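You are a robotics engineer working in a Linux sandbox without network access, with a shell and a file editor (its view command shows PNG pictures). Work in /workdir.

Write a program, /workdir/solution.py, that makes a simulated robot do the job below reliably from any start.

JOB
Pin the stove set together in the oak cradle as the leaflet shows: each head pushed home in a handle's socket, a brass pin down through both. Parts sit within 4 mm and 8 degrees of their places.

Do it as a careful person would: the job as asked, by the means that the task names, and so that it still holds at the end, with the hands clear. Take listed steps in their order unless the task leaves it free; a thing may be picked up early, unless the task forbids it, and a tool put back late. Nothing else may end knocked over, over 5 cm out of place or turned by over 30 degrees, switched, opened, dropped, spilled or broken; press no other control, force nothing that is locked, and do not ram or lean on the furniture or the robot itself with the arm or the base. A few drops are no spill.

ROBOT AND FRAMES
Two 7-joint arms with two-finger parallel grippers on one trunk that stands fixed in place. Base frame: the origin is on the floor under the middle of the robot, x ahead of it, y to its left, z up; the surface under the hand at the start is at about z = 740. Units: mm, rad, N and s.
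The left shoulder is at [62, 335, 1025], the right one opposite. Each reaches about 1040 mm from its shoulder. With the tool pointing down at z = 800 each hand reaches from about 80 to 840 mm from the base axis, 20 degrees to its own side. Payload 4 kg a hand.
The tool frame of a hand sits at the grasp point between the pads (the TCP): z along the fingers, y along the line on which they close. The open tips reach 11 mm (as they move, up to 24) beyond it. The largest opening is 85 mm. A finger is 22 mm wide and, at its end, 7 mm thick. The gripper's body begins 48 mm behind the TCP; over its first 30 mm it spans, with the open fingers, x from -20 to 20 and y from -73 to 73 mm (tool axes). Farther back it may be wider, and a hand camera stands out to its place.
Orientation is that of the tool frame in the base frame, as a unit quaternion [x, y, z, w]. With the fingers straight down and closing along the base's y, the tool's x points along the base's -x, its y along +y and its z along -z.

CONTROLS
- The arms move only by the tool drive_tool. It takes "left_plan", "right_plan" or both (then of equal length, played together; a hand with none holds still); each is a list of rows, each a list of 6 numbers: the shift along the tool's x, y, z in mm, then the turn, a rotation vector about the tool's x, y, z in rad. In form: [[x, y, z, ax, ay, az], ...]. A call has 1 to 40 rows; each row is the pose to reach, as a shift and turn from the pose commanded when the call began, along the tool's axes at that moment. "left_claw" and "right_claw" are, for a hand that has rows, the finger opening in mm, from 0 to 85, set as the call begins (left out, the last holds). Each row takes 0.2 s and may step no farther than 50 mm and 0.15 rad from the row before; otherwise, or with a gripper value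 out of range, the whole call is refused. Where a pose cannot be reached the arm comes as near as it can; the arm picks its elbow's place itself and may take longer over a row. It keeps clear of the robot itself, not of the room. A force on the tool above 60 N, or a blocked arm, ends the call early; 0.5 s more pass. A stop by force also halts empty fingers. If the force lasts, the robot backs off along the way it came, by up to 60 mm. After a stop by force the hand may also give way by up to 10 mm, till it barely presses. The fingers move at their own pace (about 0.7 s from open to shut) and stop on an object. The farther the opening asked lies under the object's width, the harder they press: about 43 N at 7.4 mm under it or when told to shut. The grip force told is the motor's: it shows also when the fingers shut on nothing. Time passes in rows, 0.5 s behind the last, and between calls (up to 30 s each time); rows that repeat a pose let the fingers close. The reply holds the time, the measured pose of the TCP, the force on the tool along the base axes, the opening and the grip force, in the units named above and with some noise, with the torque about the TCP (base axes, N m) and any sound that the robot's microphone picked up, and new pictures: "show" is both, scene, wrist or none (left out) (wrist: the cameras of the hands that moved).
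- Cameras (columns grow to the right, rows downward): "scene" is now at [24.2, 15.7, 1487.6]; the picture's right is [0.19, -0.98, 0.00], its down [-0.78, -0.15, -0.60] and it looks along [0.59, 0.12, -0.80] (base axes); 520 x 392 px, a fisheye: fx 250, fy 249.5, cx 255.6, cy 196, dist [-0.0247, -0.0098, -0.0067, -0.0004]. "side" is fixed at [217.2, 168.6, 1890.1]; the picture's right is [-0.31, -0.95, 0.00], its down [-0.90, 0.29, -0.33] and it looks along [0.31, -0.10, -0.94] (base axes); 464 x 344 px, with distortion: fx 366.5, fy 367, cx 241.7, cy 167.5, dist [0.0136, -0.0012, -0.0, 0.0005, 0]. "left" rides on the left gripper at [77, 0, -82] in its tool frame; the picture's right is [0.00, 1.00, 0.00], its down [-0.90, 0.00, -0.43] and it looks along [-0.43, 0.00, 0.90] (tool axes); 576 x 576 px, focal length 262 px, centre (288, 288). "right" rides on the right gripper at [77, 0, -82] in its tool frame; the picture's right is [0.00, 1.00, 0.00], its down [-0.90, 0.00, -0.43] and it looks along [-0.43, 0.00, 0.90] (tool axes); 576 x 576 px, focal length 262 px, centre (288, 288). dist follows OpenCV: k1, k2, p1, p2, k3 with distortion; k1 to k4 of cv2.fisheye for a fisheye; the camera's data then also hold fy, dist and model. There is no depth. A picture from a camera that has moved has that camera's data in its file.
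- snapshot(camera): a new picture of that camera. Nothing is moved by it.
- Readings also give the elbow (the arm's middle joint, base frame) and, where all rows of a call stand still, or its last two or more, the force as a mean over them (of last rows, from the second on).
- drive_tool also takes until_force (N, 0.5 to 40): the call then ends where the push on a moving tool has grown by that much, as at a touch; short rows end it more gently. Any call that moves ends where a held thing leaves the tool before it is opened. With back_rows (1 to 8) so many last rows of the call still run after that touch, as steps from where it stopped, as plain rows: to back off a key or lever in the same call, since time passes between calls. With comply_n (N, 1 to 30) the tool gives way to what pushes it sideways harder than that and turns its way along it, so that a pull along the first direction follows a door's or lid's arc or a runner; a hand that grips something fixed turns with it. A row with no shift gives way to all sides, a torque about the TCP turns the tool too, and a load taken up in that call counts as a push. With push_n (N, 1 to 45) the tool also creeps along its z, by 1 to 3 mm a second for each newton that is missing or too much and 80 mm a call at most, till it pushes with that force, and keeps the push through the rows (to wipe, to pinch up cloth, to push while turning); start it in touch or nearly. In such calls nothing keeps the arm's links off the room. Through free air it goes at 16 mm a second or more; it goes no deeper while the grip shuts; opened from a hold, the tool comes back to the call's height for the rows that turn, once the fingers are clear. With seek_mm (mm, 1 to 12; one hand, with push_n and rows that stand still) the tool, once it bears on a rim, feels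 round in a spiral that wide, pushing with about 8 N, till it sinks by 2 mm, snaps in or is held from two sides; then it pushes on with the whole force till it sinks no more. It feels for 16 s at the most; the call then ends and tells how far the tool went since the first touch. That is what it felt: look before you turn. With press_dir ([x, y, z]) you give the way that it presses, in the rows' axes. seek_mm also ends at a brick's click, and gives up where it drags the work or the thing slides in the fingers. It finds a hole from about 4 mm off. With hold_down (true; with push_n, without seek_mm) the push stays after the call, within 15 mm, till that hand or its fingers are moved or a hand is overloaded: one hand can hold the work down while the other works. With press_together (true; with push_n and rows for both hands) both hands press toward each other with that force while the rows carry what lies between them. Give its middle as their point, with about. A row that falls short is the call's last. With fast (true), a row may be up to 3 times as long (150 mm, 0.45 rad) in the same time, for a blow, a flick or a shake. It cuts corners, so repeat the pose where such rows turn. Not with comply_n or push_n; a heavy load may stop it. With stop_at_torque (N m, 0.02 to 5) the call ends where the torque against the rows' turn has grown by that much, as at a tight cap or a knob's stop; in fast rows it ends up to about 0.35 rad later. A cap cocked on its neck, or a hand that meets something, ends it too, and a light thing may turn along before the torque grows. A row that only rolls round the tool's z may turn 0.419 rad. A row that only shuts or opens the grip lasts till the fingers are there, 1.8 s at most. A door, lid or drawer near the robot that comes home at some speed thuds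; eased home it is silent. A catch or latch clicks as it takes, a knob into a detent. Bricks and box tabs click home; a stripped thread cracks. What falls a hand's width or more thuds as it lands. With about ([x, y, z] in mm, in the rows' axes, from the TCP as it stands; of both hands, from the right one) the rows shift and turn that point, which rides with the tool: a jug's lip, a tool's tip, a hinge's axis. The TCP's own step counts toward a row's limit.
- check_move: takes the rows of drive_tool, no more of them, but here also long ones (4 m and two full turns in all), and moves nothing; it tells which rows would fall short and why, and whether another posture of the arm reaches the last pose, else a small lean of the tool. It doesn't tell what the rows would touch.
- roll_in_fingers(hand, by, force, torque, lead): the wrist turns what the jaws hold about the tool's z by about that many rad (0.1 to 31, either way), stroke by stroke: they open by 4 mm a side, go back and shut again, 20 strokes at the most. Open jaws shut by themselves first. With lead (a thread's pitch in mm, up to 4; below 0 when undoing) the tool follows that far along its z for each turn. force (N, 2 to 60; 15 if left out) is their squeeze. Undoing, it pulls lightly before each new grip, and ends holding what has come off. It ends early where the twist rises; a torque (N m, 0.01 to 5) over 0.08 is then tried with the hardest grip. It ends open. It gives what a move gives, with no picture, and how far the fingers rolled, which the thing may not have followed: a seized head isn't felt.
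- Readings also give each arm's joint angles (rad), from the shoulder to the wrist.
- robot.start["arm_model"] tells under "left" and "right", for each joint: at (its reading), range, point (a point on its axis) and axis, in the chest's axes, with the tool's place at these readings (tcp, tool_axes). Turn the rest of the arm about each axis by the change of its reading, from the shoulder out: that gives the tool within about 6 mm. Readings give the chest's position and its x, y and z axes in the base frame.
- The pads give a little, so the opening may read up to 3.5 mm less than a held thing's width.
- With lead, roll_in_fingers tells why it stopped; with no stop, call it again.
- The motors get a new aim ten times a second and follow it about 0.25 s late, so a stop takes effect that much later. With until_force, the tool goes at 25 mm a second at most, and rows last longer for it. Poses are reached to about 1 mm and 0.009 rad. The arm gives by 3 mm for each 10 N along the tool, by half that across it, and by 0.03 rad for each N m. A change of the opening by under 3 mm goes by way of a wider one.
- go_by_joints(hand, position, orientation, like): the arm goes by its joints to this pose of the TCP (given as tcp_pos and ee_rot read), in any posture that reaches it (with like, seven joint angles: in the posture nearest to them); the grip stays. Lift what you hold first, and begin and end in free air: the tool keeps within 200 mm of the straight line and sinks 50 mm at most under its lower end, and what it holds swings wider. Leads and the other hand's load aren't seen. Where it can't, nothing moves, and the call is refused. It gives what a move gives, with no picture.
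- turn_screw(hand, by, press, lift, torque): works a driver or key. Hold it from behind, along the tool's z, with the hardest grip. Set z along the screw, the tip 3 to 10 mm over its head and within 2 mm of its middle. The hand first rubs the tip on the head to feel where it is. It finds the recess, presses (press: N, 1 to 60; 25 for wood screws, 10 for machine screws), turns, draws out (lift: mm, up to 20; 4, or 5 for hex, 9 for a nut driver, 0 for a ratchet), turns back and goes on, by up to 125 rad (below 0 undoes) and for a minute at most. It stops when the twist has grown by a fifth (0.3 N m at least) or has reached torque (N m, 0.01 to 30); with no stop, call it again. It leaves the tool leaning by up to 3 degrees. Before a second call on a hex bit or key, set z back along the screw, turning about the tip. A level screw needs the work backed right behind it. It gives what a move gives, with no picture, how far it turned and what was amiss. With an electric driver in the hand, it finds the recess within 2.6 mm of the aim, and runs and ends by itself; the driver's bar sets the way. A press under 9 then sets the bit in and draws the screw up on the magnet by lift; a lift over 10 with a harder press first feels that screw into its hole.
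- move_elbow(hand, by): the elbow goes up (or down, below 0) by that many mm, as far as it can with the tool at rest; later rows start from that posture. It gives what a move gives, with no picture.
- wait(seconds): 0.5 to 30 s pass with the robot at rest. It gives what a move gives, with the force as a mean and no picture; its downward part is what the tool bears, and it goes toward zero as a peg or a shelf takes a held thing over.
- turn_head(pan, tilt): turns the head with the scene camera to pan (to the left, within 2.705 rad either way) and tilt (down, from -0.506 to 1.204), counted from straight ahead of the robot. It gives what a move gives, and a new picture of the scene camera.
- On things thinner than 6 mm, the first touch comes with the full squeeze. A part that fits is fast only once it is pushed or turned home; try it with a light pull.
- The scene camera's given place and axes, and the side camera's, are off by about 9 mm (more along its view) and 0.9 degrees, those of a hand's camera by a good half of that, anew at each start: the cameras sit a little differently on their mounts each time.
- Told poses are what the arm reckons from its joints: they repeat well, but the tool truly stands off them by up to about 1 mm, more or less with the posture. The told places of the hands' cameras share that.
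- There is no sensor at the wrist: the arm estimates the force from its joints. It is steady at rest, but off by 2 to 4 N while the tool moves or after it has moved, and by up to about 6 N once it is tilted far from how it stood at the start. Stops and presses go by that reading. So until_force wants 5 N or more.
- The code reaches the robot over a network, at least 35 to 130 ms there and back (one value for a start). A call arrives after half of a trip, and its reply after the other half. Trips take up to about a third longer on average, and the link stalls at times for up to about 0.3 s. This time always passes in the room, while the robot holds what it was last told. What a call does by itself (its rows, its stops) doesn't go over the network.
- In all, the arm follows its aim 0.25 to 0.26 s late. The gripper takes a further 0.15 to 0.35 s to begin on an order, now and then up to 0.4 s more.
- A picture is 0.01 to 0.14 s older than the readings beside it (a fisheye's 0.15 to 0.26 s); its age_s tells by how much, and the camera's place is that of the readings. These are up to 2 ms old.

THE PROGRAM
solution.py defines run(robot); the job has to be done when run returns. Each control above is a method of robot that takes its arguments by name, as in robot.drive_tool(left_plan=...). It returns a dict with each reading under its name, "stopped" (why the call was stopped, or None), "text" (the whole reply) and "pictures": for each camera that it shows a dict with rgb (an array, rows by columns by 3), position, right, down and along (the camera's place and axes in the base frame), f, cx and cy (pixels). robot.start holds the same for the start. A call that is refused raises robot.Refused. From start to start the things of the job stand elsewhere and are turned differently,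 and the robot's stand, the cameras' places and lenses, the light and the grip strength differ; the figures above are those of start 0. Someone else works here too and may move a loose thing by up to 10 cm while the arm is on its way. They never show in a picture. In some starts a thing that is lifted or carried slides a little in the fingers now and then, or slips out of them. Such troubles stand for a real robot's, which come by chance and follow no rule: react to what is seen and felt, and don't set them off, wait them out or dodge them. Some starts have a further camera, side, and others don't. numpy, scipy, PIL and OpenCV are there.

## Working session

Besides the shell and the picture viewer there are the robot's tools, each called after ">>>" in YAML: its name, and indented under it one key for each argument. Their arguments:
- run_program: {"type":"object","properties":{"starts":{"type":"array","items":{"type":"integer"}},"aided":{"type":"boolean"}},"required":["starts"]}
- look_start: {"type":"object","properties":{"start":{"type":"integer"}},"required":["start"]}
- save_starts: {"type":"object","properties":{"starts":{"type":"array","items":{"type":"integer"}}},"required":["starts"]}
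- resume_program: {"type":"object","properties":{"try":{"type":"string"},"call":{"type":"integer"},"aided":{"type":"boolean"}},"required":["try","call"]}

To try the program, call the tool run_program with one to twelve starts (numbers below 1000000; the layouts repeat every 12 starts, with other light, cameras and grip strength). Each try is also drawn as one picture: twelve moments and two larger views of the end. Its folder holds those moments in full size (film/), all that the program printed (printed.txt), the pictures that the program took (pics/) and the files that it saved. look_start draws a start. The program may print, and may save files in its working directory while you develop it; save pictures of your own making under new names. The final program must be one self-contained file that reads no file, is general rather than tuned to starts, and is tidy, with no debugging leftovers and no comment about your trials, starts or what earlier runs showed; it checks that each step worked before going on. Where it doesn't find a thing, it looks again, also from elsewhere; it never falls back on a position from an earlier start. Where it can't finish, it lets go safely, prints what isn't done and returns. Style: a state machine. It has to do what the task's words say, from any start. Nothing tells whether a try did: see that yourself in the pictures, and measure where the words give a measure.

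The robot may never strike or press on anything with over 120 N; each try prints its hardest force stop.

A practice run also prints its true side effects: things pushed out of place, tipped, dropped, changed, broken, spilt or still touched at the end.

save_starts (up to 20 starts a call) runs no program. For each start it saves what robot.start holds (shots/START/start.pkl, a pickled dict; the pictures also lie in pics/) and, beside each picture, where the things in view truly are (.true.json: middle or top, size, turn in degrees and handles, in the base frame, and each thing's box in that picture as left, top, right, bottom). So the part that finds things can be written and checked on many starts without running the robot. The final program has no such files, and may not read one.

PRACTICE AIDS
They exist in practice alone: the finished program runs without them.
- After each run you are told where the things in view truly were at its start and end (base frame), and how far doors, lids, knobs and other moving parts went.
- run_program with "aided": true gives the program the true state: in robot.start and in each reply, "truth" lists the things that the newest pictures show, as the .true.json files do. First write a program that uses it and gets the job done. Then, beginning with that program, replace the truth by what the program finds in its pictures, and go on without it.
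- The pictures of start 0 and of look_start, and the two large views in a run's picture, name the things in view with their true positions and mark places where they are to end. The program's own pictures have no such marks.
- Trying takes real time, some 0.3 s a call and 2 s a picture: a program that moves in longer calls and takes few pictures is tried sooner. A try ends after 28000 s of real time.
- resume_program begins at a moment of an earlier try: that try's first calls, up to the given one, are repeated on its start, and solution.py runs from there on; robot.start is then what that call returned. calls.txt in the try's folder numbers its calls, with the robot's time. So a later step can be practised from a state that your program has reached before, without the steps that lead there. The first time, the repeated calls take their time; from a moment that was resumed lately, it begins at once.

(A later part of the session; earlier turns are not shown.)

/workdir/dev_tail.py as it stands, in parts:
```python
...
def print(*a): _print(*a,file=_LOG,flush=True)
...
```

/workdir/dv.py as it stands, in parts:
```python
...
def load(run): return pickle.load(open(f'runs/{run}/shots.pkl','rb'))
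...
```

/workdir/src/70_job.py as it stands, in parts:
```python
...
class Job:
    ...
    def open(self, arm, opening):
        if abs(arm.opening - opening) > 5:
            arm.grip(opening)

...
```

```bash
cd /workdir && cat src/70_job.py dev_tail.py dev_drop.py
```

```text
# ---------------------------------------------------------------- the job

class State(Enum):
    SURVEY = auto()      # find the cradle, calibrate the cameras on it, find the parts
    CHOOSE = auto()      # take up the leaflet's next step and plan it
    SEARCH = auto()      # look for parts whose places aren't known
    APPROACH = auto()    # go over the part and look whether it is still there
    DESCEND = auto()     # put the open fingers around it
    GRIP = auto()
    CARRY = auto()
    LINE_UP = auto()     # bring the held part exactly before its seat
    INSERT = auto()      # lay the handle in, push the head home, sink the pin
    PUT_ASIDE = auto()   # find a free spot for a part that can't go in as it is held
    SET_DOWN = auto()
    RELEASE = auto()
    CHECK = auto()       # see where the part has come to rest
    FINISH = auto()      # clear the hands and report
    END = auto()


# Arm, target and yaw of the pictures that cover the table.
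OVERVIEW = (("right", (620, -340), 90), ("right", (680, -280), 180), ("right", (630, -60), 90),
            ("left", (650, 180), 90), ("left", (660, 400), 90))
# After a blocked insertion, the part is moved by so many mm along the camera's line of sight.
SECOND_GUESSES = (0, 1.5, -1.5, 3, -3)


class Job:
    def __init__(self, robot):
        self.robot = robot
        self.arms = {side: Arm(robot, side) for side in ("left", "right")}
        self.scene = self.planner = self.plan = None
        self.hold = None             # the tool's pose in the frame of the part in the fingers
        self.drift = np.eye(4)       # takes the working arm's readings to the scene's frame
        self.last_seen = None        # where a lost part was
        self.tries = Counter()

    def run(self):
        state = State.SURVEY
        while state is not State.END:
            state = getattr(self, state.name.lower())()

    # -- the states

    def survey(self):
        if not self.may_try("survey", 3):
            return State.FINISH
        views = self.overview(self.tries["survey"] - 1)
        for arm in self.arms.values():
            arm.table_colour = table_colour([view for view in views if view.arm is arm])
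        cradle = find_cradle(views)
        if cradle is None:
            return State.SURVEY
        middle = apply(cradle.pose, (10, -30, 20))
        close = self.photograph([(side, middle, 260, yaw) for side in self.arms for yaw in (90, 180, 270)])
        calibrate(cradle, close + views)
        if cradle.support < 0.65:
            return State.SURVEY
        self.scene = Scene(cradle, views + close)
        self.planner = Planner(self.scene, list(self.arms.values()))
        self.scene.search(views)
        return State.CHOOSE

    def choose(self):
        scene = self.scene
        if scene.missing():
            return State.SEARCH
        step = next((step for step in STEPS if not scene.seated(*step)), None)
        if step is None:
            return State.FINISH
        kind, lane = step
        for part in scene.loose(kind):
            if scene.sits(part, lane):
                part.lane = lane
                print(f"{kind.name} sits in the {lane} lane")
                return State.CHOOSE
        if not self.may_try(step, 20):
            return State.FINISH
        self.planner.margin = MARGINS[min(self.tries["no plan", step], len(MARGINS) - 1)]
        self.plan = self.planner.plan(kind, lane)
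        if self.plan:
            return State.APPROACH
        return self.forget(scene.loose(kind)) if self.may_try(("no plan", step), len(MARGINS)) else State.FINISH

    def search(self):
        attempt = self.tries["search"]
        if not self.may_try("search", 6):
            return State.FINISH
        if self.last_seen is not None and attempt % 2 == 0:
            spot = self.last_seen[:2]
            side = "left" if spot[1] > self.scene.cradle.pose[1, 3] + 50 else "right"
            views = self.photograph([(side, np.r_[spot, TABLE_Z], 280 + 20 * attempt, yaw + 10 * attempt)
                                     for yaw in (80, 170, 260)])
            self.scene.search(views, (spot - 320, spot + 320))
        else:
            self.scene.search(self.overview(attempt // 2))
        if not self.scene.missing():
            self.tries["search"], self.last_seen = 0, None
        return State.CHOOSE

    def approach(self):
        arm, part, grip = self.plan.arm, self.plan.part, self.plan.grip
        if not self.travel(arm, hover(part.pose @ grip.take)):
            return State.CHOOSE
        self.open(arm, LOOK_OPENING)
        if not self.scene.update(part, [self.look(arm)], part.leeway_at_rest()):
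            return self.forget([part])
        return State.DESCEND if self.planner.can_take(arm, part, grip, self.planner.margin - 1.5) else State.CHOOSE

    def descend(self):
        arm, part, grip = self.plan.arm, self.plan.part, self.plan.grip
        arm.grip(grip.opening)
        self.steer(backed(part.pose @ grip.take, 40))
        for _ in range(3):
            self.steer(part.pose @ grip.take, step=5, until_force=8)
            if gap(self.drift @ arm.pose, part.pose @ grip.take)[0] > 4:
                self.withdraw(arm)
                return self.forget([other for other in self.scene.parts if other.lane is None])
            if not self.scene.update(part, [self.look(arm)], part.leeway_at_rest(0.5)):
                self.withdraw(arm)
                return self.forget([part])
            if gap(self.drift @ arm.pose, part.pose @ grip.take)[0] < 2:
                break
        return State.GRIP

    def grip(self):
        arm, part, lane = self.plan.arm, self.plan.part, self.plan.lane
        arm.grip(0)
        self.hold = self.plan.grip.hold
        self.tries["insert"] = 0
        if not self.holding():
            return self.lose()
        if lane and part.kind is not HANDLE:
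            along, across, angle = self.scene.offset(part, lane)
            if along > -RUN_UP + 8 and across < 4 and angle < 10:      # it is on its way in already
                return State.INSERT
        return State.CARRY

    def carry(self):
        plan, part = self.plan, self.plan.part
        if shift := self.planner.way_out(part, self.actual_grip(), self.held()):
            self.steer(shifted(self.held(), 1.5 * EZ) @ frame((shift, 0, 0)) @ self.hold, step=8)
        self.steer(lifted(part, self.held()) @ self.hold, step=15)
        if not self.holding():
            return self.lose()
        route = self.planner.route(plan.arm, part, self.actual_grip(), self.held(), entry(part, plan.goal, plan.lane))
        self.drift = np.eye(4)
        arrived = route is not None and plan.arm.follow(route + route[-1:])
        if not self.holding():
            return self.lose()
        if not arrived:
            return State.PUT_ASIDE
        return State.LINE_UP if plan.lane else State.SET_DOWN

    def line_up(self):
        plan, part = self.plan, self.plan.part
        for _ in range(4):
            if not self.sight():
                return State.PUT_ASIDE if self.holding() else self.lose()
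            slid, turned = gap(self.hold, plan.grip.hold)
            if max(slid, turned) > 4 and not self.planner.can_put(plan.arm, part, self.actual_grip(), plan.goal, plan.lane, -1):
                return State.PUT_ASIDE
            ready = self.ready_pose()
            distance, angle = gap(self.held(), ready)
            if distance < 1.2 and angle < 1.5 and gap(self.held() @ part.kind.lead, ready @ part.kind.lead)[0] < 0.8:
                break
            if distance > 15:
                self.steer(shifted(ready, 10 * EZ) @ self.hold, step=15)
            else:
                self.steer(ready @ self.hold, step=4, until_force=10)
            if not self.holding():
                return self.lose()
        return State.INSERT

    def insert(self):
        plan, kind = self.plan, self.plan.part.kind
        ready, direction = self.ready_pose(), self.insertion()
        travel = (plan.goal - ready)[:3, 3] @ direction
        forces, enough = {HANDLE: ((7,), 8), PIN: ((8, 14), 3)}.get(kind, ((13, 20), 3))
        for force in forces:
            self.steer(shifted(ready, (travel + force) * direction) @ self.hold, step=3, until_force=force)
            if not self.holding():
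                return self.lose()
            short = (plan.goal - self.held())[:3, 3] @ direction
            if short < enough:
                return State.RELEASE
            if short > travel - 12:      # it stands on the rim
                break
        if short < 8:
            return State.RELEASE
        self.steer(ready @ self.hold, step=8)
        if not self.holding():
            return self.lose()
        return State.LINE_UP if self.may_try("insert", len(SECOND_GUESSES) - 1) else State.PUT_ASIDE

    def put_aside(self):
        self.plan.part.pose = self.held()
        plan = self.may_try("put aside", 12) and self.planner.put_aside(self.plan.arm, self.plan.part, self.actual_grip(), self.held())
        if not plan:
            self.steer(shifted(self.held(), -100 * EZ) @ self.hold, step=4, until_force=7)
            return State.RELEASE
        self.plan = plan
        return State.CARRY

    def set_down(self):
        self.sight()
        self.steer(shifted(self.plan.goal, 30 * EZ) @ self.hold, step=15)
        self.steer(shifted(self.plan.goal, -8 * EZ) @ self.hold, step=4, until_force=7)
        return State.RELEASE if self.holding() else self.lose()

    def release(self):
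        arm, part = self.plan.arm, self.plan.part
        part.pose, self.hold = self.held(), None
        arm.grip(self.plan.grip.release)
        self.withdraw(arm)
        return State.CHECK

    def check(self):
        scene, part, lane = self.scene, self.plan.part, self.plan.lane
        if lane and gap(part.pose, self.plan.goal)[0] < 9:
            part.pose = scene.seat(part.kind, lane)
        views = [self.look(self.plan.arm)]
        if lane and part.kind is not HANDLE:
            self.see_handle(views[0])
        in_socket = lane and part.kind in HEADS.values() and scene.update(part, views, IN_SOCKET)
        return State.CHOOSE if in_socket or scene.update(part, views, part.leeway_at_rest()) else self.forget([part])

    def finish(self):
        for arm in self.arms.values():
            self.fly(arm, arm.home)
        undone = [f"{kind.name} in the {lane} lane" for kind, lane in STEPS
                  if not (self.scene and self.scene.seated(kind, lane))]
        print("Not done: " + ", ".join(undone) if undone else "The stove set is pinned together.")
        return State.END

    # -- keeping count and losing track

    def may_try(self, what, limit):
        self.tries[what] += 1
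        return self.tries[what] <= limit

    def forget(self, parts):
        self.last_seen = parts[0].pose[:3, 3] if len(parts) == 1 else None
        self.scene.parts = [part for part in self.scene.parts if part not in parts]
        return State.SEARCH

    def lose(self):
        """The part isn't in the fingers."""
        arm, part = self.plan.arm, self.plan.part
        print(f"the {part.kind.name} isn't in the fingers")
        part.pose, self.hold = self.held(), None
        arm.grip(self.plan.grip.release)
        self.withdraw(arm)
        return self.forget([part])

    # -- moving the empty hands

    def travel(self, arm, pose):
        """Bring a hand to the pose, with the other one out of the way."""
        for other in self.arms.values():
            if other is not arm:
                self.fly(other, other.home)
        return self.fly(arm, pose)

    def fly(self, arm, pose):
        distance, angle = gap(arm.pose, pose)
        if distance > 30 or angle > 15:
            if arm.pose[2, 3] < TRAVEL_HEIGHT - 5:
                arm.move(raised(arm, arm.pose))
            above = raised(arm, pose)
            free = self.planner is None or self.planner.swing_is_free(arm, above)
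            if not (free and arm.swing(above) or arm.swing(arm.home) and arm.swing(above)):
                return False
        return max(gap(arm.pose, pose)) < 3 or arm.move(pose)

    def open(self, arm, opening):
        if abs(arm.opening - opening) > 5:
            arm.grip(opening)

    def withdraw(self, arm):
        arm.move(hover(arm.pose), step=15)
        self.open(arm, LOOK_OPENING)

    # -- looking

    def look(self, arm):
        view = arm.look()
        if self.scene:
            told = view.tool
            self.scene.register(view)
            self.drift = view.tool @ inverse(told)
        return view

    def photograph(self, shots):
        """Pictures for a list of (side, target, distance, yaw)."""
        views = []
        for side, target, distance, yaw in shots:
            arm = self.arms[side]
            pose = viewpoint(arm, target, distance, yaw, self.scene.obstacles() if self.scene else ())
            if pose is not None and self.travel(arm, pose):
                self.open(arm, 85)
                views.append(self.look(arm))
        return views

    def overview(self, attempt):
        """Pictures of the whole table; each further attempt takes them from elsewhere."""
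        return self.photograph([(side, np.array([x - 50 * attempt, y + 15 * attempt, TABLE_Z]), 420, yaw + 35 * attempt)
                                for side, (x, y), yaw in OVERVIEW])

    def see_handle(self, view):
        """Place the lane's handle exactly, and with it the goal of its head or pin."""
        scene, plan = self.scene, self.plan
        handle, before = scene.seated(HANDLE, plan.lane), scene.seat(plan.part.kind, plan.lane)
        handle.pose = scene.seat(HANDLE, plan.lane)
        there = scene.update(handle, [view], IN_SADDLES)
        plan.goal = scene.seat(plan.part.kind, plan.lane) @ inverse(before) @ plan.goal
        return there

    def sight(self):
        """See the held part and its seat in one picture; tells whether both are there."""
        scene, arm, part = self.scene, self.plan.arm, self.plan.part
        part.pose = self.held()
        view = self.look(arm)
        part.pose = self.held()
        if not (scene.update(part, [view], IN_FINGERS) or scene.update(part, [view], SLID_IN_FINGERS)):
            return False
        self.hold = inverse(part.pose) @ self.drift @ arm.pose
        if self.plan.lane and part.kind is not HANDLE and not self.see_handle(view) and part.kind is not PIN:
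            self.forget([scene.seated(HANDLE, self.plan.lane)])
            return False
        return True

    # -- moving a held part

    def holding(self):
        return self.plan.arm.opening > 2 and abs(self.plan.arm.opening - self.plan.grip.width) < 6

    def actual_grip(self):
        return replace(self.plan.grip, hold=self.hold)

    def held(self):
        """The pose of the part in the fingers."""
        return self.drift @ self.plan.arm.pose @ inverse(self.hold)

    def steer(self, pose, **options):
        """Move the working hand to a pose in the scene's frame."""
        return self.plan.arm.move(inverse(self.drift) @ pose, **options)

    def insertion(self):
        """The direction in which the part goes into its seat."""
        return -EZ if self.plan.part.kind is HANDLE else self.plan.goal[:3, 0]

    def ready_pose(self):
        """The part's pose just before it meets its seat."""
        plan, kind, direction = self.plan, self.plan.part.kind, self.insertion()
        pose = entry(plan.part, plan.goal, plan.lane)
        pose = shifted(pose, EZ * {HANDLE: 20.0, PIN: PIN_POINT - 4}.get(kind, 0.3))
        sight_line = pose[:3, 3] - (pose @ self.hold @ plan.arm.mount)[:3, 3]
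        across = unit(sight_line - direction * (sight_line @ direction))
        return shifted(pose, across * SECOND_GUESSES[self.tries["insert"]])


def run(robot):
    Job(robot).run()


# ---- development logging
import pickle as _pk, time as _time, traceback as _tb
_LOG=open('dev.txt','w'); _print=print
def print(*a): _print(*a,file=_LOG,flush=True)
class Logged:
    def __init__(s,r):
        s._r=r; s.start=r.start; s.log=[]; s.n=0; s.hook=None
    def __getattr__(s,k):
        f=getattr(s._r,k)
        if k=='Refused' or not callable(f): return f
        def call(**a):
            if s.hook: s.hook(k,a)
            s.n+=1
            try: r=f(**a)
            except s._r.Refused as e: print('   REFUSED',s.n,k,str(e)[:200]); raise
            s.log.append((s.n,k,a,r))
            if r.get('stopped') and 'until_force' not in a or 'left the tool' in str(r.get('stopped')): print('   STOP',s.n,k,r['stopped'][:160])
            tail=[l for l in r.get('text','').split('\n') if 'sound' in l.lower() or 'heard' in l.lower()]
            if tail: print('   SOUND',s.n,tail[0][:120])
            return r
        return call
FITS=[]; SCENES={}; RB=None
def _show(T):
    e=Rotation.from_matrix(T[:3,:3]).as_euler('ZYX',degrees=True); return '%s%s'%(T[:3,3].round(1).tolist(),e.round(1).tolist())
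def _six(T): x=untwist(T); return str(np.r_[x[:3],np.degrees(x[3:])].round(1).tolist()).replace(' ','')
_vi=View.__init__
def _vinit(s,*a): _vi(s,*a); s.n=RB.n
View.__init__=_vinit
_KN={k.shape:k.name for k in (CRADLE,BLOCK,HANDLE,BROOM,SHOVEL,POKER,PIN)}
_loc=locate
def locate(body,views,leeway,*a,**k):
    b=_loc(body,views,leeway,*a,**k)
    FITS.append((_KN[b.shape],b.pose,body.pose,float(b.support),b.seen,[(v.n,v.tool,v.arm.mount) for v in views]))
    print('     fit#%d %s v%d %.2f/%d %s'%(len(FITS)-1,_KN[b.shape][:3],views[0].n,b.support,b.seen,_six(inverse(body.pose)@b.pose))+(' x%d'%len(views) if len(views)>1 else ''))
    return b
def _wrap(name):
    f=getattr(Job,name)
    def g(s):
        if name in('choose','search') and s.scene: c=s.scene; SCENES[RB.n]=(c.cradle.pose,c.block and c.block.pose,[b.pose for b in c.surroundings],c.table,[(p.kind.name,p.pose,p.lane) for p in c.parts],{k:(a.mount,a.table_colour) for k,a in s.arms.items()})
        t=_time.process_time(); n=RB.n; out=f(s); p=s.plan; extra=''
        if name=='survey' and s.scene: extra='%s %.2f %s parts %d'%(_show(s.scene.cradle.pose),s.scene.cradle.support,[_six(inverse(CAMERA_IN_TOOL)@a.mount) for a in s.arms.values()],len(s.scene.parts))
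        if name in('choose','put_aside') and out in(State.APPROACH,State.CARRY):
            z=p.grip.hold[:3,2]; extra='%s %s->%s c%.1f w%.0f p%.0f r%.0f sw%.0f o%d at %s'%(p.arm.side[0],p.part.kind.name,p.lane or _show(p.goal),p.cost,p.grip.width,np.degrees(np.arcsin(z[0])),np.degrees(np.arctan2(z[1],-z[2])),gap(p.grip.take,p.grip.hold)[1],p.grip.opening,_show(p.part.pose))
        if name=='grip': extra='w%.1f'%p.arm.opening
        if name in('line_up',) and s.hold is not None: extra='hold %s drift %s'%(_six(p.grip.hold@inverse(s.hold)),_six(inverse(p.goal)@s.drift@p.goal))
        if name in('insert','set_down') and s.hold is not None: extra='%s F%s'%(_six(inverse(p.goal)@s.held()),p.arm.read('ft_force').round().tolist())
        if name=='check' and p.lane and p.part in s.scene.parts: extra=str(np.round(s.scene.offset(p.part,p.lane),1).tolist())
        if name=='search': extra='missing %s'%[k.name for k in s.scene.missing()]
        if extra or out is State.SEARCH or out.value not in (State[name.upper()].value+1,State.CHOOSE.value): print('#%d-%d %s>%s %s cpu%.0f'%(n+1,RB.n,name,out.name,extra,_time.process_time()-t))
        return out
    setattr(Job,name,g)
for _s in State:
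    if _s is not State.END: _wrap(_s.name.lower())
def run(robot):
    global RB
    RB=Logged(robot); job=Job(RB)
    if 'SABOTAGE' in globals(): RB.hook=lambda k,a: SABOTAGE(job,RB,k,a)
    try: job.run()
    except Exception: print(_tb.format_exc()[-2500:]); _print('CRASH',_tb.format_exc()[-200:])
    finally:
        print('calls',RB.n,'time',[r['time_s'] for *_,r in RB.log if 'time_s' in r][-1:]); _pk.dump(RB.log,open('log.pkl','wb')); _pk.dump(FITS,open('fits.pkl','wb')); _pk.dump((SCENES,{k:v for k,v in RB.start.items() if k!='pictures'}),open('scenes.pkl','wb'))
        _print(open('dev.txt').read().split('\n')[-3][:100],'calls',RB.n)
# ---- development: let parts fall on purpose
import random as _rnd
DROP={'handle':0.4,'broom head':0.3,'shovel head':0.3,'poker head':0.3,'pin':0.4}; DROP_MAX=3; _dropped=[]
_carry=Job.carry; _follow=Arm.follow; _R=_rnd.Random()
def _c(s):
    step=(s.plan.part.kind.name,s.plan.lane)
    if s.plan.lane and step not in _dropped and len(_dropped)<DROP_MAX and _R.random()<DROP[step[0]]:
        def f(arm,poses,**o):
            if abs(poses[-1][2,3]-arm.pose[2,3])>200 or np.linalg.norm((poses[-1]-arm.pose)[:2,3])<70: return _follow(arm,poses,**o)
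            Arm.follow=_follow; _dropped.append(step); k=max(1,int(len(poses)*_R.uniform(0.4,0.95)))
            _follow(arm,poses[:k]); print('DROP',step[0][:3],arm.pose[:3,3].round().tolist())
            _follow(arm,(poses[k:]+poses[-1:]*4)[:4],**{arm.side+'_claw':s.plan.grip.width+12.}); arm.grip(0); return False
        Arm.follow=f
    try: return _carry(s)
    finally: Arm.follow=_follow
Job.carry=_c
```

```bash
cd /workdir && cat src/20_shapes.py src/40_view.py src/45_find.py
```

```text
# ---------------------------------------------------------------- shapes

class Shape:
    """A rigid body made of lofts, with the edges that a camera can see on it."""

    def __init__(self, spacing=3.0, maskable=True):
        self.spacing, self.maskable = spacing, maskable
        self.edges = np.zeros((0, 13))     # point, direction, two face normals, crease flag
        self.pieces = []                   # corners of the convex pieces
        self.planes = []

    def _edge(self, a, b, normal_a, normal_b, crease):
        length = np.linalg.norm(b - a)
        if length < 0.3:
            return
        count = max(1, int(length / self.spacing + 0.37))
        points = a + np.outer((np.arange(count) + 0.5) / count, b - a)
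        rest = np.r_[unit(b - a), normal_a, normal_b, crease]
        self.edges = np.vstack([self.edges, np.c_[points, np.tile(rest, (count, 1))]])

    def loft(self, sections, ends=(True, True), edges=True):
        """Add the solid that runs through a row of convex cross sections."""
        s = np.asarray(sections, float)
        count = s.shape[1]
        ahead = np.roll(s, -1, axis=1)
        middles = s.mean(axis=1)
        normals = unit(np.cross(ahead[1:] - s[:-1], s[1:] - ahead[:-1]))
        outward = (s[1:] + ahead[:-1]) / 2 - (middles[1:] + middles[:-1])[:, None] / 2
        normals *= np.sign((normals * outward).sum(-1).sum(-1))[:, None, None]
        caps = []
        for ring, away in ((s[0], middles[0] - middles[1]), (s[-1], middles[-1] - middles[-2])):
            normal = unit(np.cross(ring[1] - ring[0], ring[2] - ring[1]))
            caps.append(np.tile(normal * np.sign(normal @ away), (count, 1)))
        faces = np.concatenate([caps[:1], normals, caps[1:]])
        for i in range(len(s)):
            if i:
                corners = s[i - 1:i + 1].reshape(-1, 3)
                self.pieces.append(corners)
                self.planes.append(np.unique(ConvexHull(corners).equations.round(3), axis=0))
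            rim = edges and (0 < i < len(s) - 1 or ends[i > 0])
            for j in range(count):
                if rim:
                    a, b = faces[i, j], faces[i + 1, j]
                    self._edge(s[i, j], ahead[i, j], a, b, a @ b < 0.85)
                if i and edges:
                    a, b = faces[i, j - 1], faces[i, j]
                    self._edge(s[i - 1, j], s[i, j], a, b, a @ b < 0.85 and count < 8)
        return self

    def box(self, xs, ys, zs, **options):
        ring = [(ys[0], zs[0]), (ys[1], zs[0]), (ys[1], zs[1]), (ys[0], zs[1])]
        return self.loft([[(x, y, z) for y, z in ring] for x in xs], **options)

    def rod(self, profile, pose=np.eye(4), sides=24, **options):
        """A round solid along x; the profile lists (x, radius) or (x, half width, half height)."""
        a = 2 * np.pi * np.arange(sides) / sides
        rings = [np.c_[np.full(sides, p[0]), p[1] * np.cos(a), p[-1] * np.sin(a)] for p in profile]
        return self.loft(apply(pose, rings), **options)

    def tube(self, path, radii, **options):
        """A round wire bent along a level path."""
        path = np.asarray(path, float)
        across = unit(np.cross(EZ, np.gradient(path, axis=0)))
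        a = 2 * np.pi * np.arange(10) / 10
        return self.loft([p + r * (np.outer(np.cos(a), n) + np.outer(np.sin(a), EZ))
                          for p, n, r in zip(path, across, radii)], **options)

    def mark(self, points, normals):
        """A closed outline drawn on the surface, such as the rim of a hole."""
        normals = np.broadcast_to(normals, np.shape(points))
        for i in range(len(points)):
            normal = unit(normals[i - 1] + normals[i])
            self._edge(points[i - 1], points[i], normal, normal, True)
        return self

    def hides(self, eye, points, grown=-0.2):
        """Which of the points lie behind or inside this body, as seen from the eye."""
        hidden = np.zeros(len(points), bool)
        rays = eye - points
        for planes in self.planes:
            height = points @ planes[:, :3].T + planes[:, 3] - grown
            rate = rays @ planes[:, :3].T
            crossing = -height / np.where(np.abs(rate) < 1e-9, -1e-9, rate)
            enters = np.where(rate < 1e-9, crossing, 0).max(axis=1).clip(0)
            leaves = np.where(rate >= 1e-9, crossing, 1).min(axis=1).clip(None, 1)
            hidden |= enters < leaves
        return hidden

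    def visible_edges(self, eye):
        """Indices of the edge points that show from the eye."""
        e = self.edges
        rays = eye - e[:, :3]
        first, second = (e[:, 6:9] * rays).sum(1) > 0, (e[:, 9:12] * rays).sum(1) > 0
        index = np.flatnonzero((first != second) | (first & (e[:, 12] > 0)))
        lifted = e[index, :3] + 0.3 * unit(e[index, 6:9] + e[index, 9:12])
        return index[~self.hides(eye, lifted)]

    @cached_property
    def points(self):
        """The corners, and points along all edges."""
        points = np.vstack(self.pieces + [self.edges[:, :3]])
        return points[np.unique((points / 2).round(), axis=0, return_index=True)[1]]

    @cached_property
    def bounds(self):
        corners = np.vstack(self.pieces)
        return corners.min(axis=0), corners.max(axis=0)

    def distance(self, points, within):
        """How near the nearest of the points comes, up to a limit; below 0 if it is inside."""
        low, high = self.bounds
        points = points[((points > low - within) & (points < high + within)).all(axis=1)]
        if not len(points):
            return within
        planes, firsts = np.vstack(self.planes), np.cumsum([0] + [len(p) for p in self.planes[:-1]])
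        heights = points @ planes[:, :3].T + planes[:, 3]
        return np.maximum.reduceat(heights, firsts, axis=1).min()


def clearance(shape, pose, bodies, within):
    """The gap between a shape at a pose and the nearest of the bodies, up to a limit."""
    nearest = within
    for body in bodies:
        relative = inverse(pose) @ body.pose
        nearest = min(nearest, shape.distance(apply(relative, body.shape.points), within),
                      body.shape.distance(apply(inverse(relative), shape.points), within))
    return nearest


def lowest(shape, pose):
    return apply(pose, shape.points)[:, 2].min()


def circle(centre, radius, count=12):
    a = 2 * np.pi * np.arange(count) / count
    return np.asarray(centre, float) + radius * np.c_[np.cos(a), np.sin(a), 0 * a]


def cross_holes(shape, x, rim, radius):
    """Mark both rims of an upright hole through a rod that lies along x."""
    for side in (1, -1):
        points = rim + x * EX
        points[:, 2] = side * np.sqrt(radius ** 2 - points[:, 1] ** 2)
        shape.mark(points, unit(points * (0, 1, 1)))


# ---------------------------------------------------------------- pictures and model fits

class View:
    """A hand camera's picture. Its camera follows later corrections of the arm's mount."""

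    def __init__(self, picture, arm, opening):
        axes = Rotation.from_matrix(np.c_[picture["right"], picture["down"], picture["along"]])
        self.tool = frame(picture["position"], axes.as_matrix()) @ inverse(CAMERA_IN_TOOL)
        self.arm, self.opening = arm, opening
        self.focal, self.centre = picture["f"], np.array([picture["cx"], picture["cy"]]) - 0.5
        self.image = cv2.GaussianBlur(np.float32(picture["rgb"]), (0, 0), 0.6)
        self.free = self.beside_fingers()

    @property
    def camera(self):
        return self.tool @ self.arm.mount

    @cached_property
    def tints(self):
        red, green, blue = np.moveaxis(np.log(self.image + 4), 2, 0)
        return np.dstack([red - green, blue - green, green])

    def beside_fingers(self):
        """The pixels that the hand's own fingers leave free."""
        tip = pad_reach(self.opening)
        corners = [(11, self.opening / 2, tip), (11, -self.opening / 2, tip), (0, 0, -48)]
        a, b, palm = self.project(apply(self.tool, corners))
        s, top = abs(a[0] - b[0]) / 2, (a[1] + b[1]) / 2
        outline = np.array([(s - 3, top - 4), (s + 19, top - 4), (s + 39, top + 8), (1.2 * s + 54, top + 54),
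                            (1.35 * s + 104, top + 63), (320, 505 - 0.6 * s), (320, 600), (-5, 600), (-5, 488),
                            (min(1.4 * s, 0.8 * s + 18) - 3, 488), (min(1.25 * s, s + 2) - 3, 420),
                            (0.82 * s - 1, top + 45)])
        middle = np.interp(outline[:, 1], [top, 500], [(a[0] + b[0]) / 2, palm[0]])
        free = np.pad(np.ones(np.subtract(self.image.shape[:2], 8), np.uint8), 4)
        for side in (1, -1):
            cv2.fillPoly(free, [np.int32(np.c_[middle + side * outline[:, 0], outline[:, 1]])], 0)
        return free

    def project(self, points):
        """Pixels of base-frame points; those behind the camera land outside the picture."""
        local = apply(inverse(self.camera), points)
        pixels = self.focal * local[..., :2] / np.maximum(local[..., 2:], 1) + self.centre
        return np.where(local[..., 2:] > 1, pixels, -100.0)

    def shows(self, pixels):
        u, v = np.moveaxis(np.clip(pixels.round(), 0, len(self.free) - 1).astype(int), -1, 0)
        return self.free[v, u] > 0

    def silhouettes(self, bodies):
        """A picture that is 1 where the bodies are."""
        mask = np.zeros(self.free.shape, np.float32)
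        for body in bodies:
            for piece in body.shape.pieces:
                corners = apply(body.pose, piece)
                ahead = apply(inverse(self.camera), corners)[:, 2] - 10
                cuts = [a + (b - a) * p / (p - q) for a, p in zip(corners[ahead > 0], ahead[ahead > 0])
                        for b, q in zip(corners[ahead <= 0], ahead[ahead <= 0])]
                if (ahead > 0).any():
                    pixels = self.project(np.vstack([corners[ahead > 0]] + cuts))
                    cv2.fillConvexPoly(mask, cv2.convexHull(np.int32(pixels.round())), 1)
        return cv2.dilate(mask, np.ones((3, 3)))

    def sample(self, image, pixels):
        return cv2.remap(image, np.float32(pixels), None, cv2.INTER_CUBIC, borderMode=cv2.BORDER_REPLICATE)

    def edge_offsets(self, pixels, normals, reach):
        """For each pixel, how far along its normal the likeliest edge lies, and how clear that edge is."""
        steps = np.arange(-reach - 1, reach + 1.01, 0.5)
        line = pixels[:, None] + normals[:, None] * steps[:, None]
        tangents = (normals[:, ::-1] * (1, -1))[:, None]
        profile = sum(self.sample(self.image, line + aside * tangents) for aside in (-1.2, 0, 1.2)) / 3
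        slope = np.linalg.norm(profile[:, 2:] - profile[:, :-2], axis=2)
        contrast = (slope / (np.linalg.norm(profile[:, 1:-1], axis=2) + 40))[:, 1:-1]
        contrast *= (slope[:, 1:-1] >= slope[:, :-2]) & (slope[:, 1:-1] > slope[:, 2:])
        steps = steps[2:-2]
        best = (np.minimum(contrast, 0.12) * np.exp(-(steps / reach) ** 2)).argmax(axis=1)
        rows = np.arange(len(best))
        before, at, after = (slope[rows, best + k] for k in range(3))
        clear = np.clip((contrast[rows, best] - 0.015) / 0.05, 0, 1)
        offsets = steps[best] + 0.25 * (before - after) / np.minimum(before - 2 * at + after, -1e-6)
        return np.where(clear > 0, offsets, 0), clear


class Body:
    """A shape at a pose. Its leeway (mm and degrees, in its own axes) is how far off that pose may be."""

    def __init__(self, shape, pose, leeway=(0, 0, 0, 0, 0, 0)):
        self.shape, self.pose = shape, pose
        self.leeway = np.r_[leeway[:3], np.radians(leeway[3:])]
        self.seen = 0          # edge points that the pictures should show
        self.support = 0.0     # the share of them that they do show

    @property
    def shown(self):
        return self.seen >= 20 and self.support >= 0.55

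    def outline(self, view, others=()):
        """The visible edge points in the camera's frame, their pixels and the edges' normals there."""
        eye = view.camera[:3, 3]
        edges = self.shape.edges[self.shape.visible_edges(apply(inverse(self.pose), eye))]
        points = apply(self.pose, edges[:, :3])
        pixels = view.project(points)
        keep = view.shows(pixels) if self.shape.maskable else np.ones(len(pixels), bool)
        for other in others:
            back = inverse(other.pose)
            keep[keep] = ~other.shape.hides(apply(back, eye), apply(back, points[keep]), 0.3)
        edges, pixels = edges[keep], pixels[keep]
        tangents = unit(view.project(apply(self.pose, edges[:, :3] + 0.5 * edges[:, 3:6])) - pixels)
        return edges[:, :3], pixels, tangents[:, ::-1] * (1, -1)


MOUNT_LEEWAY = np.array([4, 4, 8, 0.01, 0.01, 0.01])


def fit(sightings, reaches=(6, 4, 3, 2, 1.5), mounts=(), covers=()):
    """Move bodies, and the given arms' camera mounts, until their edges lie on those in the pictures.

    sightings: (body, view) pairs. covers: bodies that stay where they are and may hide the others.
    """
    bodies = list(dict.fromkeys(body for body, _ in sightings))
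    column = {thing: 6 * k for k, thing in enumerate(bodies + list(mounts))}
    starts = [body.pose for body in bodies] + [CAMERA_IN_TOOL] * len(mounts)
    stiffness = 1 / np.maximum(np.concatenate([b.leeway for b in bodies] + [MOUNT_LEEWAY] * len(mounts)), 1e-5) ** 2
    for reach in reaches:
        slopes, offsets, weights, owners = [], [], [], []
        for body, view in sightings:
            others = [b for b, v in sightings if v is view and b is not body and b.shape.maskable] + list(covers)
            points, pixels, normals = body.outline(view, others)
            if not len(points):
                continue
            to_camera = inverse(view.camera) @ body.pose
            local = apply(to_camera, points)
            pull = np.c_[normals, -(normals * local[:, :2]).sum(1) / local[:, 2]] * view.focal / local[:, 2:]
            own = pull @ to_camera[:3, :3]
            rows = np.zeros((len(points), len(stiffness)))
            rows[:, column[body]:column[body] + 6] = np.c_[own, np.cross(points, own)]
            if view.arm in column:
                rows[:, column[view.arm]:column[view.arm] + 6] = -np.c_[pull, np.cross(local, pull)]
            offset, clear = view.edge_offsets(pixels, normals, reach)
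            slopes.append(rows), offsets.append(offset), weights.append(clear)
            owners += [column[body]] * len(points)
        if not owners:
            for body in bodies:
                body.seen, body.support = 0, 0.0
            return
        slopes, offsets, weights = map(np.concatenate, (slopes, offsets, weights))
        now = [body.pose for body in bodies] + [arm.mount for arm in mounts]
        back = np.concatenate([untwist(inverse(pose) @ start) for pose, start in zip(now, starts)])
        step = np.zeros(len(stiffness))
        for softness in reach * np.array([1, 0.6, 0.4, 0.3, 0.25, 0.25, 0.25]):
            trust = 0.5 * weights / (1 + ((offsets - slopes @ step) / softness) ** 2)
            step = np.linalg.solve(slopes.T @ (slopes * trust[:, None]) + np.diag(stiffness),
                                   slopes.T @ (trust * offsets) + stiffness * back)
        for body in bodies:
            body.pose = body.pose @ twist(step[column[body]:])
        for arm in mounts:
            arm.mount = arm.mount @ twist(step[column[arm]:])
    matched = (np.abs(offsets - slopes @ step) < 1.0) & (weights > 0.1)
    for body in bodies:
        mine = np.equal(owners, column[body])
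        body.seen, body.support = int(mine.sum()), matched[mine].sum() / max(mine.sum(), 1)


def locate(body, views, leeway, covers=(), reaches=(6, 4, 3, 2, 1.5)):
    """A copy of the body where the pictures show it. A poor fit is tried again from other first guesses."""
    best = None
    for axis, sign in [(0, 0)] + list(product((0, 4, 2, 1, 5), (1, -1))):
        trial = Body(body.shape, body.pose, leeway)
        trial.pose = body.pose @ twist(sign * trial.leeway * (np.arange(6) == axis))
        fit([(trial, view) for view in views], reaches, covers=covers)
        if best is None or trial.support > best.support + 0.03:
            best = trial
        if best.support > 0.82:
            break
    return best


# ---------------------------------------------------------------- finding things by colour and outline

WORK_AREA = ((200, -680), (1120, 720))


def table_colour(views):
    """The table's red and blue tint and its brightness, as logarithms."""
    tints = np.vstack([view.tints[view.free > 0][::7] for view in views])
    red, blue, light = tints.T
    return np.median(tints[(red + blue < -0.1) & (red < 0.1) & (light > 4.2)], axis=0)


def material_share(view, material):
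    """From 0 to 1, how well each pixel's colour, counted from the table's, fits the material."""
    red, blue, light = np.moveaxis(view.tints - view.arm.table_colour, 2, 0)

    def over(value, limit, softness=0.06):
        return np.clip((value - limit) / softness + 0.5, 0, 1)

    def within(value, low, high):
        return over(value, low) * over(high, value)

    if material == "table":
        return within(red, -0.08, 0.06) * within(blue, -0.08, 0.07) * over(light, -0.8, 0.3)
    if material == "iron":
        dark = over(-light, 0.85, 0.4) * over(blue, -0.14)
        return np.maximum(dark, over(blue, 0.07) * over(red, 0.01)) * over(0.23, red)
    if material == "straw":
        return within(red, 0.07, 0.26) * within(blue, -0.32, 0.03) * over(light, -1.2, 0.3)
    yellow = over(0.17, blue + 2 * red, 0.15)
    return yellow * over(-0.3, blue, 0.1) if material == "brass" else (1 - yellow) * over(red, 0.26)


def has_colour(body, views, material):
    """Whether the pictures show the material where the body is."""
    shares = []
    for view in views:
        points = body.outline(view)[0]
        points = points[points[:, 0] < 7] * (1, 0.5, 0.5)      # the far end may be hidden in a hole
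        if len(points):
            share = np.float32(material_share(view, material))
            shares.extend(view.sample(share, view.project(apply(body.pose, points))[None])[0])
    return sum(shares) > 0.3 * len(shares)


def stencil(view, material, known=(), holes=3):
    """The same view, showing only where the material is, with small holes filled and known things left out."""
    share = np.float32(material_share(view, material)) * (1 - view.silhouettes(known))
    share = cv2.morphologyEx(share, cv2.MORPH_CLOSE, np.ones((holes, holes)))
    result = copy(view)
    result.image = 100 * np.dstack([cv2.GaussianBlur(share, (0, 0), 1.5)] * 3)
    return result


def outside(hull, points):
    """How far the points lie outside a level polygon that is given by half planes."""
    return (points[..., :2] @ hull[:, :2].T + hull[:, 2]).max(axis=-1)


class TopView:
    """What the pictures show of one material on a level plane, drawn as seen from straight above."""

    def __init__(self, views, material, level, cell, area=WORK_AREA, known=()):
        self.cell, self.corner = cell, np.array(area[0], float)
        x, y = np.meshgrid(*(np.arange(a, b, cell) for a, b in zip(*area)))
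        self.points = np.dstack([x, y, np.full(x.shape, level)])
        total, weight = np.zeros((2,) + x.shape)
        for view in views:
            pixels = view.project(self.points)
            steepness = unit(view.camera[:3, 3] - self.points)[..., 2].clip(0) ** 6 * view.shows(pixels)
            steepness *= view.sample(view.silhouettes(known), pixels) < 0.5
            total += steepness * view.sample(np.float32(material_share(view, material)), pixels)
            weight += steepness
        self.map = np.float32(total / (weight + 1e-4))

    def clip(self, hull):
        self.map *= outside(hull, self.points) < 6

    def outline(self):
        """The corners of the convex polygon around the material."""
        points = self.points[cv2.erode(np.uint8(self.map > 0.6), np.ones((5, 5))) > 0][:, :2]
        return points[ConvexHull(points).vertices]

    def best_match(self, kind, yaws):
        """The best (score, x, y, yaw) for the outline of a lying thing: filled inside, empty around it."""
        best, around, shape = (-1, 0, 0, 0), int(10 / self.cell), kind.shape
        for yaw in yaws:
            rotation = kind.lying(0, 0, yaw)[:3, :3]
            flat = shape.points @ rotation[:2].T
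            corner = flat.min(axis=0) - (around + 2) * self.cell
            inside = np.zeros(np.int32(np.ptp(flat, axis=0)[::-1] / self.cell) + 2 * around + 5, np.uint8)
            for piece in shape.pieces:
                cells = (piece @ rotation[:2].T - corner) / self.cell
                cv2.fillConvexPoly(inside, cv2.convexHull(np.int32(cells * 16)), 255, cv2.LINE_8, 4)
            rim = np.float32(cv2.dilate(inside, np.ones((2 * around - 1,) * 2)) > inside)
            kernel = np.float32(inside / inside.sum() - rim / rim.sum())
            _, score, _, cell = cv2.minMaxLoc(cv2.matchTemplate(self.map, kernel, cv2.TM_CCORR))
            if score > best[0]:
                best = (score, *(self.corner + np.multiply(cell, self.cell) - corner), yaw)
        return best
```

```bash
cd /workdir && cp -r src src_v3 && cat ed.py && ls runs | tail -14 && ls runs/013_*4* | head -20 && cat sm.py | head -30 && python3 - <<'E'
import json,glob
f=sorted(glob.glob('shots/0/pics/*scene*.true.json'))[0]
d=json.load(open(f)); d=d if isinstance(d,list) else d.get('things',d)
for t in d: print({k:v for k,v in t.items() if k!='box'})
E
```

```text
def sub(p,a,b,n=1):
    import glob
    p=glob.glob(f'/workdir/src/{p}*.py')[0] if p[0].isdigit() else p
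    s=open(p).read(); assert s.count(a)==n,(p,a,s.count(a)); open(p,'w').write(s.replace(a,b))
def cut(p,a,b,new):
    import glob
    p=glob.glob(f'/workdir/src/{p}*.py')[0] if p[0].isdigit() else p
    s=open(p).read(); i=s.index(a); j=s.index(b,i+1) if b else len(s); open(p,'w').write(s[:i]+new+s[j:])
013_start10
013_start11
013_start4
013_start5
013_start6
013_start7
013_start8
013_start9
014_start0
014_start1
014_start11
014_start2
014_start3
014_start7
calls.txt
dev.txt
film
film.png
fits.pkl
log.pkl
pics
printed.txt
solution.py
"""sm.py PREFIX: short story of each run"""
import sys,glob,re
for d in sorted(glob.glob(f'runs/{sys.argv[1]}*'),key=lambda d:(d[:8],int(re.findall(r'\d+',d)[1]))):
    L=[l.rstrip() for l in open(d+'/dev.txt') if 'fit#' not in l]; out=[]
    for l in L:
        m=re.match(r'#(\d+)-\d+ (\w+)>(\w+) (.*) cpu(\d+)',l)
        if m:
            n,a,b,x,c=m.groups()
            if a=='survey': out.append('S'+(re.search(r'\] ([\d.]+) ',x)[1] if b=='CHOOSE' else '!'+b)+('' if x.endswith('9') else ' parts'+x[-1:]))
            elif a=='choose' and b=='APPROACH':
                w=x.split(); out.append('|'+w[0]+w[1][:2].upper()+('' if '->[' not in x else '*stage')+('(c%s)'%re.search(r' c([\d.]+)',x)[1] if float(re.search(r' c([\d.]+)',x)[1])>4 else ''))
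            elif a=='check' and x: out.append('ok' if 'short' in sys.argv and max(abs(float(v)) for v in eval(x))<3.3 else x.replace(' ',''))
            elif a=='search': out.append('search'+('' if x=='missing []' else x[8:]))
            elif (a,b) in (('grip','CARRY'),('line_up','INSERT'),('insert','RELEASE'),('carry','SET_DOWN'),('set_down','RELEASE'),('choose','FINISH'),('finish','END')): pass
            else: out.append('#%s:%s>%s'%(n,a,b))
        elif 'STOP' in l: out.append('STOP%s%s'%(l.split()[1],'(left tool)' if 'left the tool' in l else l[l.index(':'):][:50] if ':' in l else l[-50:]))
        elif 'REFUSED' in l: out.append(l.strip()[:90])
        elif 'SOUND' in l: out.append('snd'+l.split()[1])
        elif 'sits in' in l or "in the fingers" in l: pass
        elif l.startswith((' ','Trace')): pass
        else: out.append(l[:60].replace('The stove set is pinned together.','OK'))
    print(d[5:],re.sub(r'#\d+:carry>SEARCH |\.0\b|,(?= )','',' '.join(out)))
{'name': 'socket handle', 'centre': [696.0, -196.0, 751.0], 'size': [231.0, 39.0, 31.0], 'yaw': 2.0, 'tilt': 3, 'foot_top_z': [729.0, 774.0]}
{'name': 'poker head', 'centre': [433.0, 380.0, 749.0], 'size': [190.0, 49.0, 24.0], 'yaw': -72.0, 'tilt': 3, 'foot_top_z': [732.0, 766.0]}
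{'name': 'brass pin', 'centre': [512.0, -226.0, 770.0], 'size': [13.0, 13.0, 53.0], 'yaw': -90.0, 'tilt': 0, 'foot_top_z': [744.0, 797.0]}
{'name': 'socket handle', 'centre': [677.0, -272.0, 751.0], 'size': [231.0, 39.0, 31.0], 'yaw': -6.0, 'tilt': 3, 'foot_top_z': [729.0, 774.0]}
{'name': 'shovel head', 'centre': [629.0, 377.0, 752.0], 'size': [185.0, 84.0, 24.0], 'yaw': -86.0, 'tilt': 0, 'foot_top_z': [740.0, 764.0]}
{'name': 'brass pin', 'centre': [512.0, -269.0, 771.0], 'size': [13.0, 13.0, 53.0], 'yaw': -90.0, 'tilt': 1, 'foot_top_z': [744.0, 797.0]}
{'name': 'socket handle', 'centre': [604.0, -382.0, 751.0], 'size': [231.0, 39.0, 31.0], 'yaw': -5.0, 'tilt': 3, 'foot_top_z': [729.0, 774.0]}
{'name': 'stove broom head', 'centre': [802.0, 537.0, 752.0], 'size': [188.0, 102.0, 24.0], 'yaw': -87.0, 'tilt': 0, 'foot_top_z': [740.0, 764.0]}
{'name': 'brass pin', 'centre': [513.0, -314.0, 771.0], 'size': [13.0, 13.0, 53.0], 'yaw': -90.0, 'tilt': 1, 'foot_top_z': [744.0, 797.0]}
```

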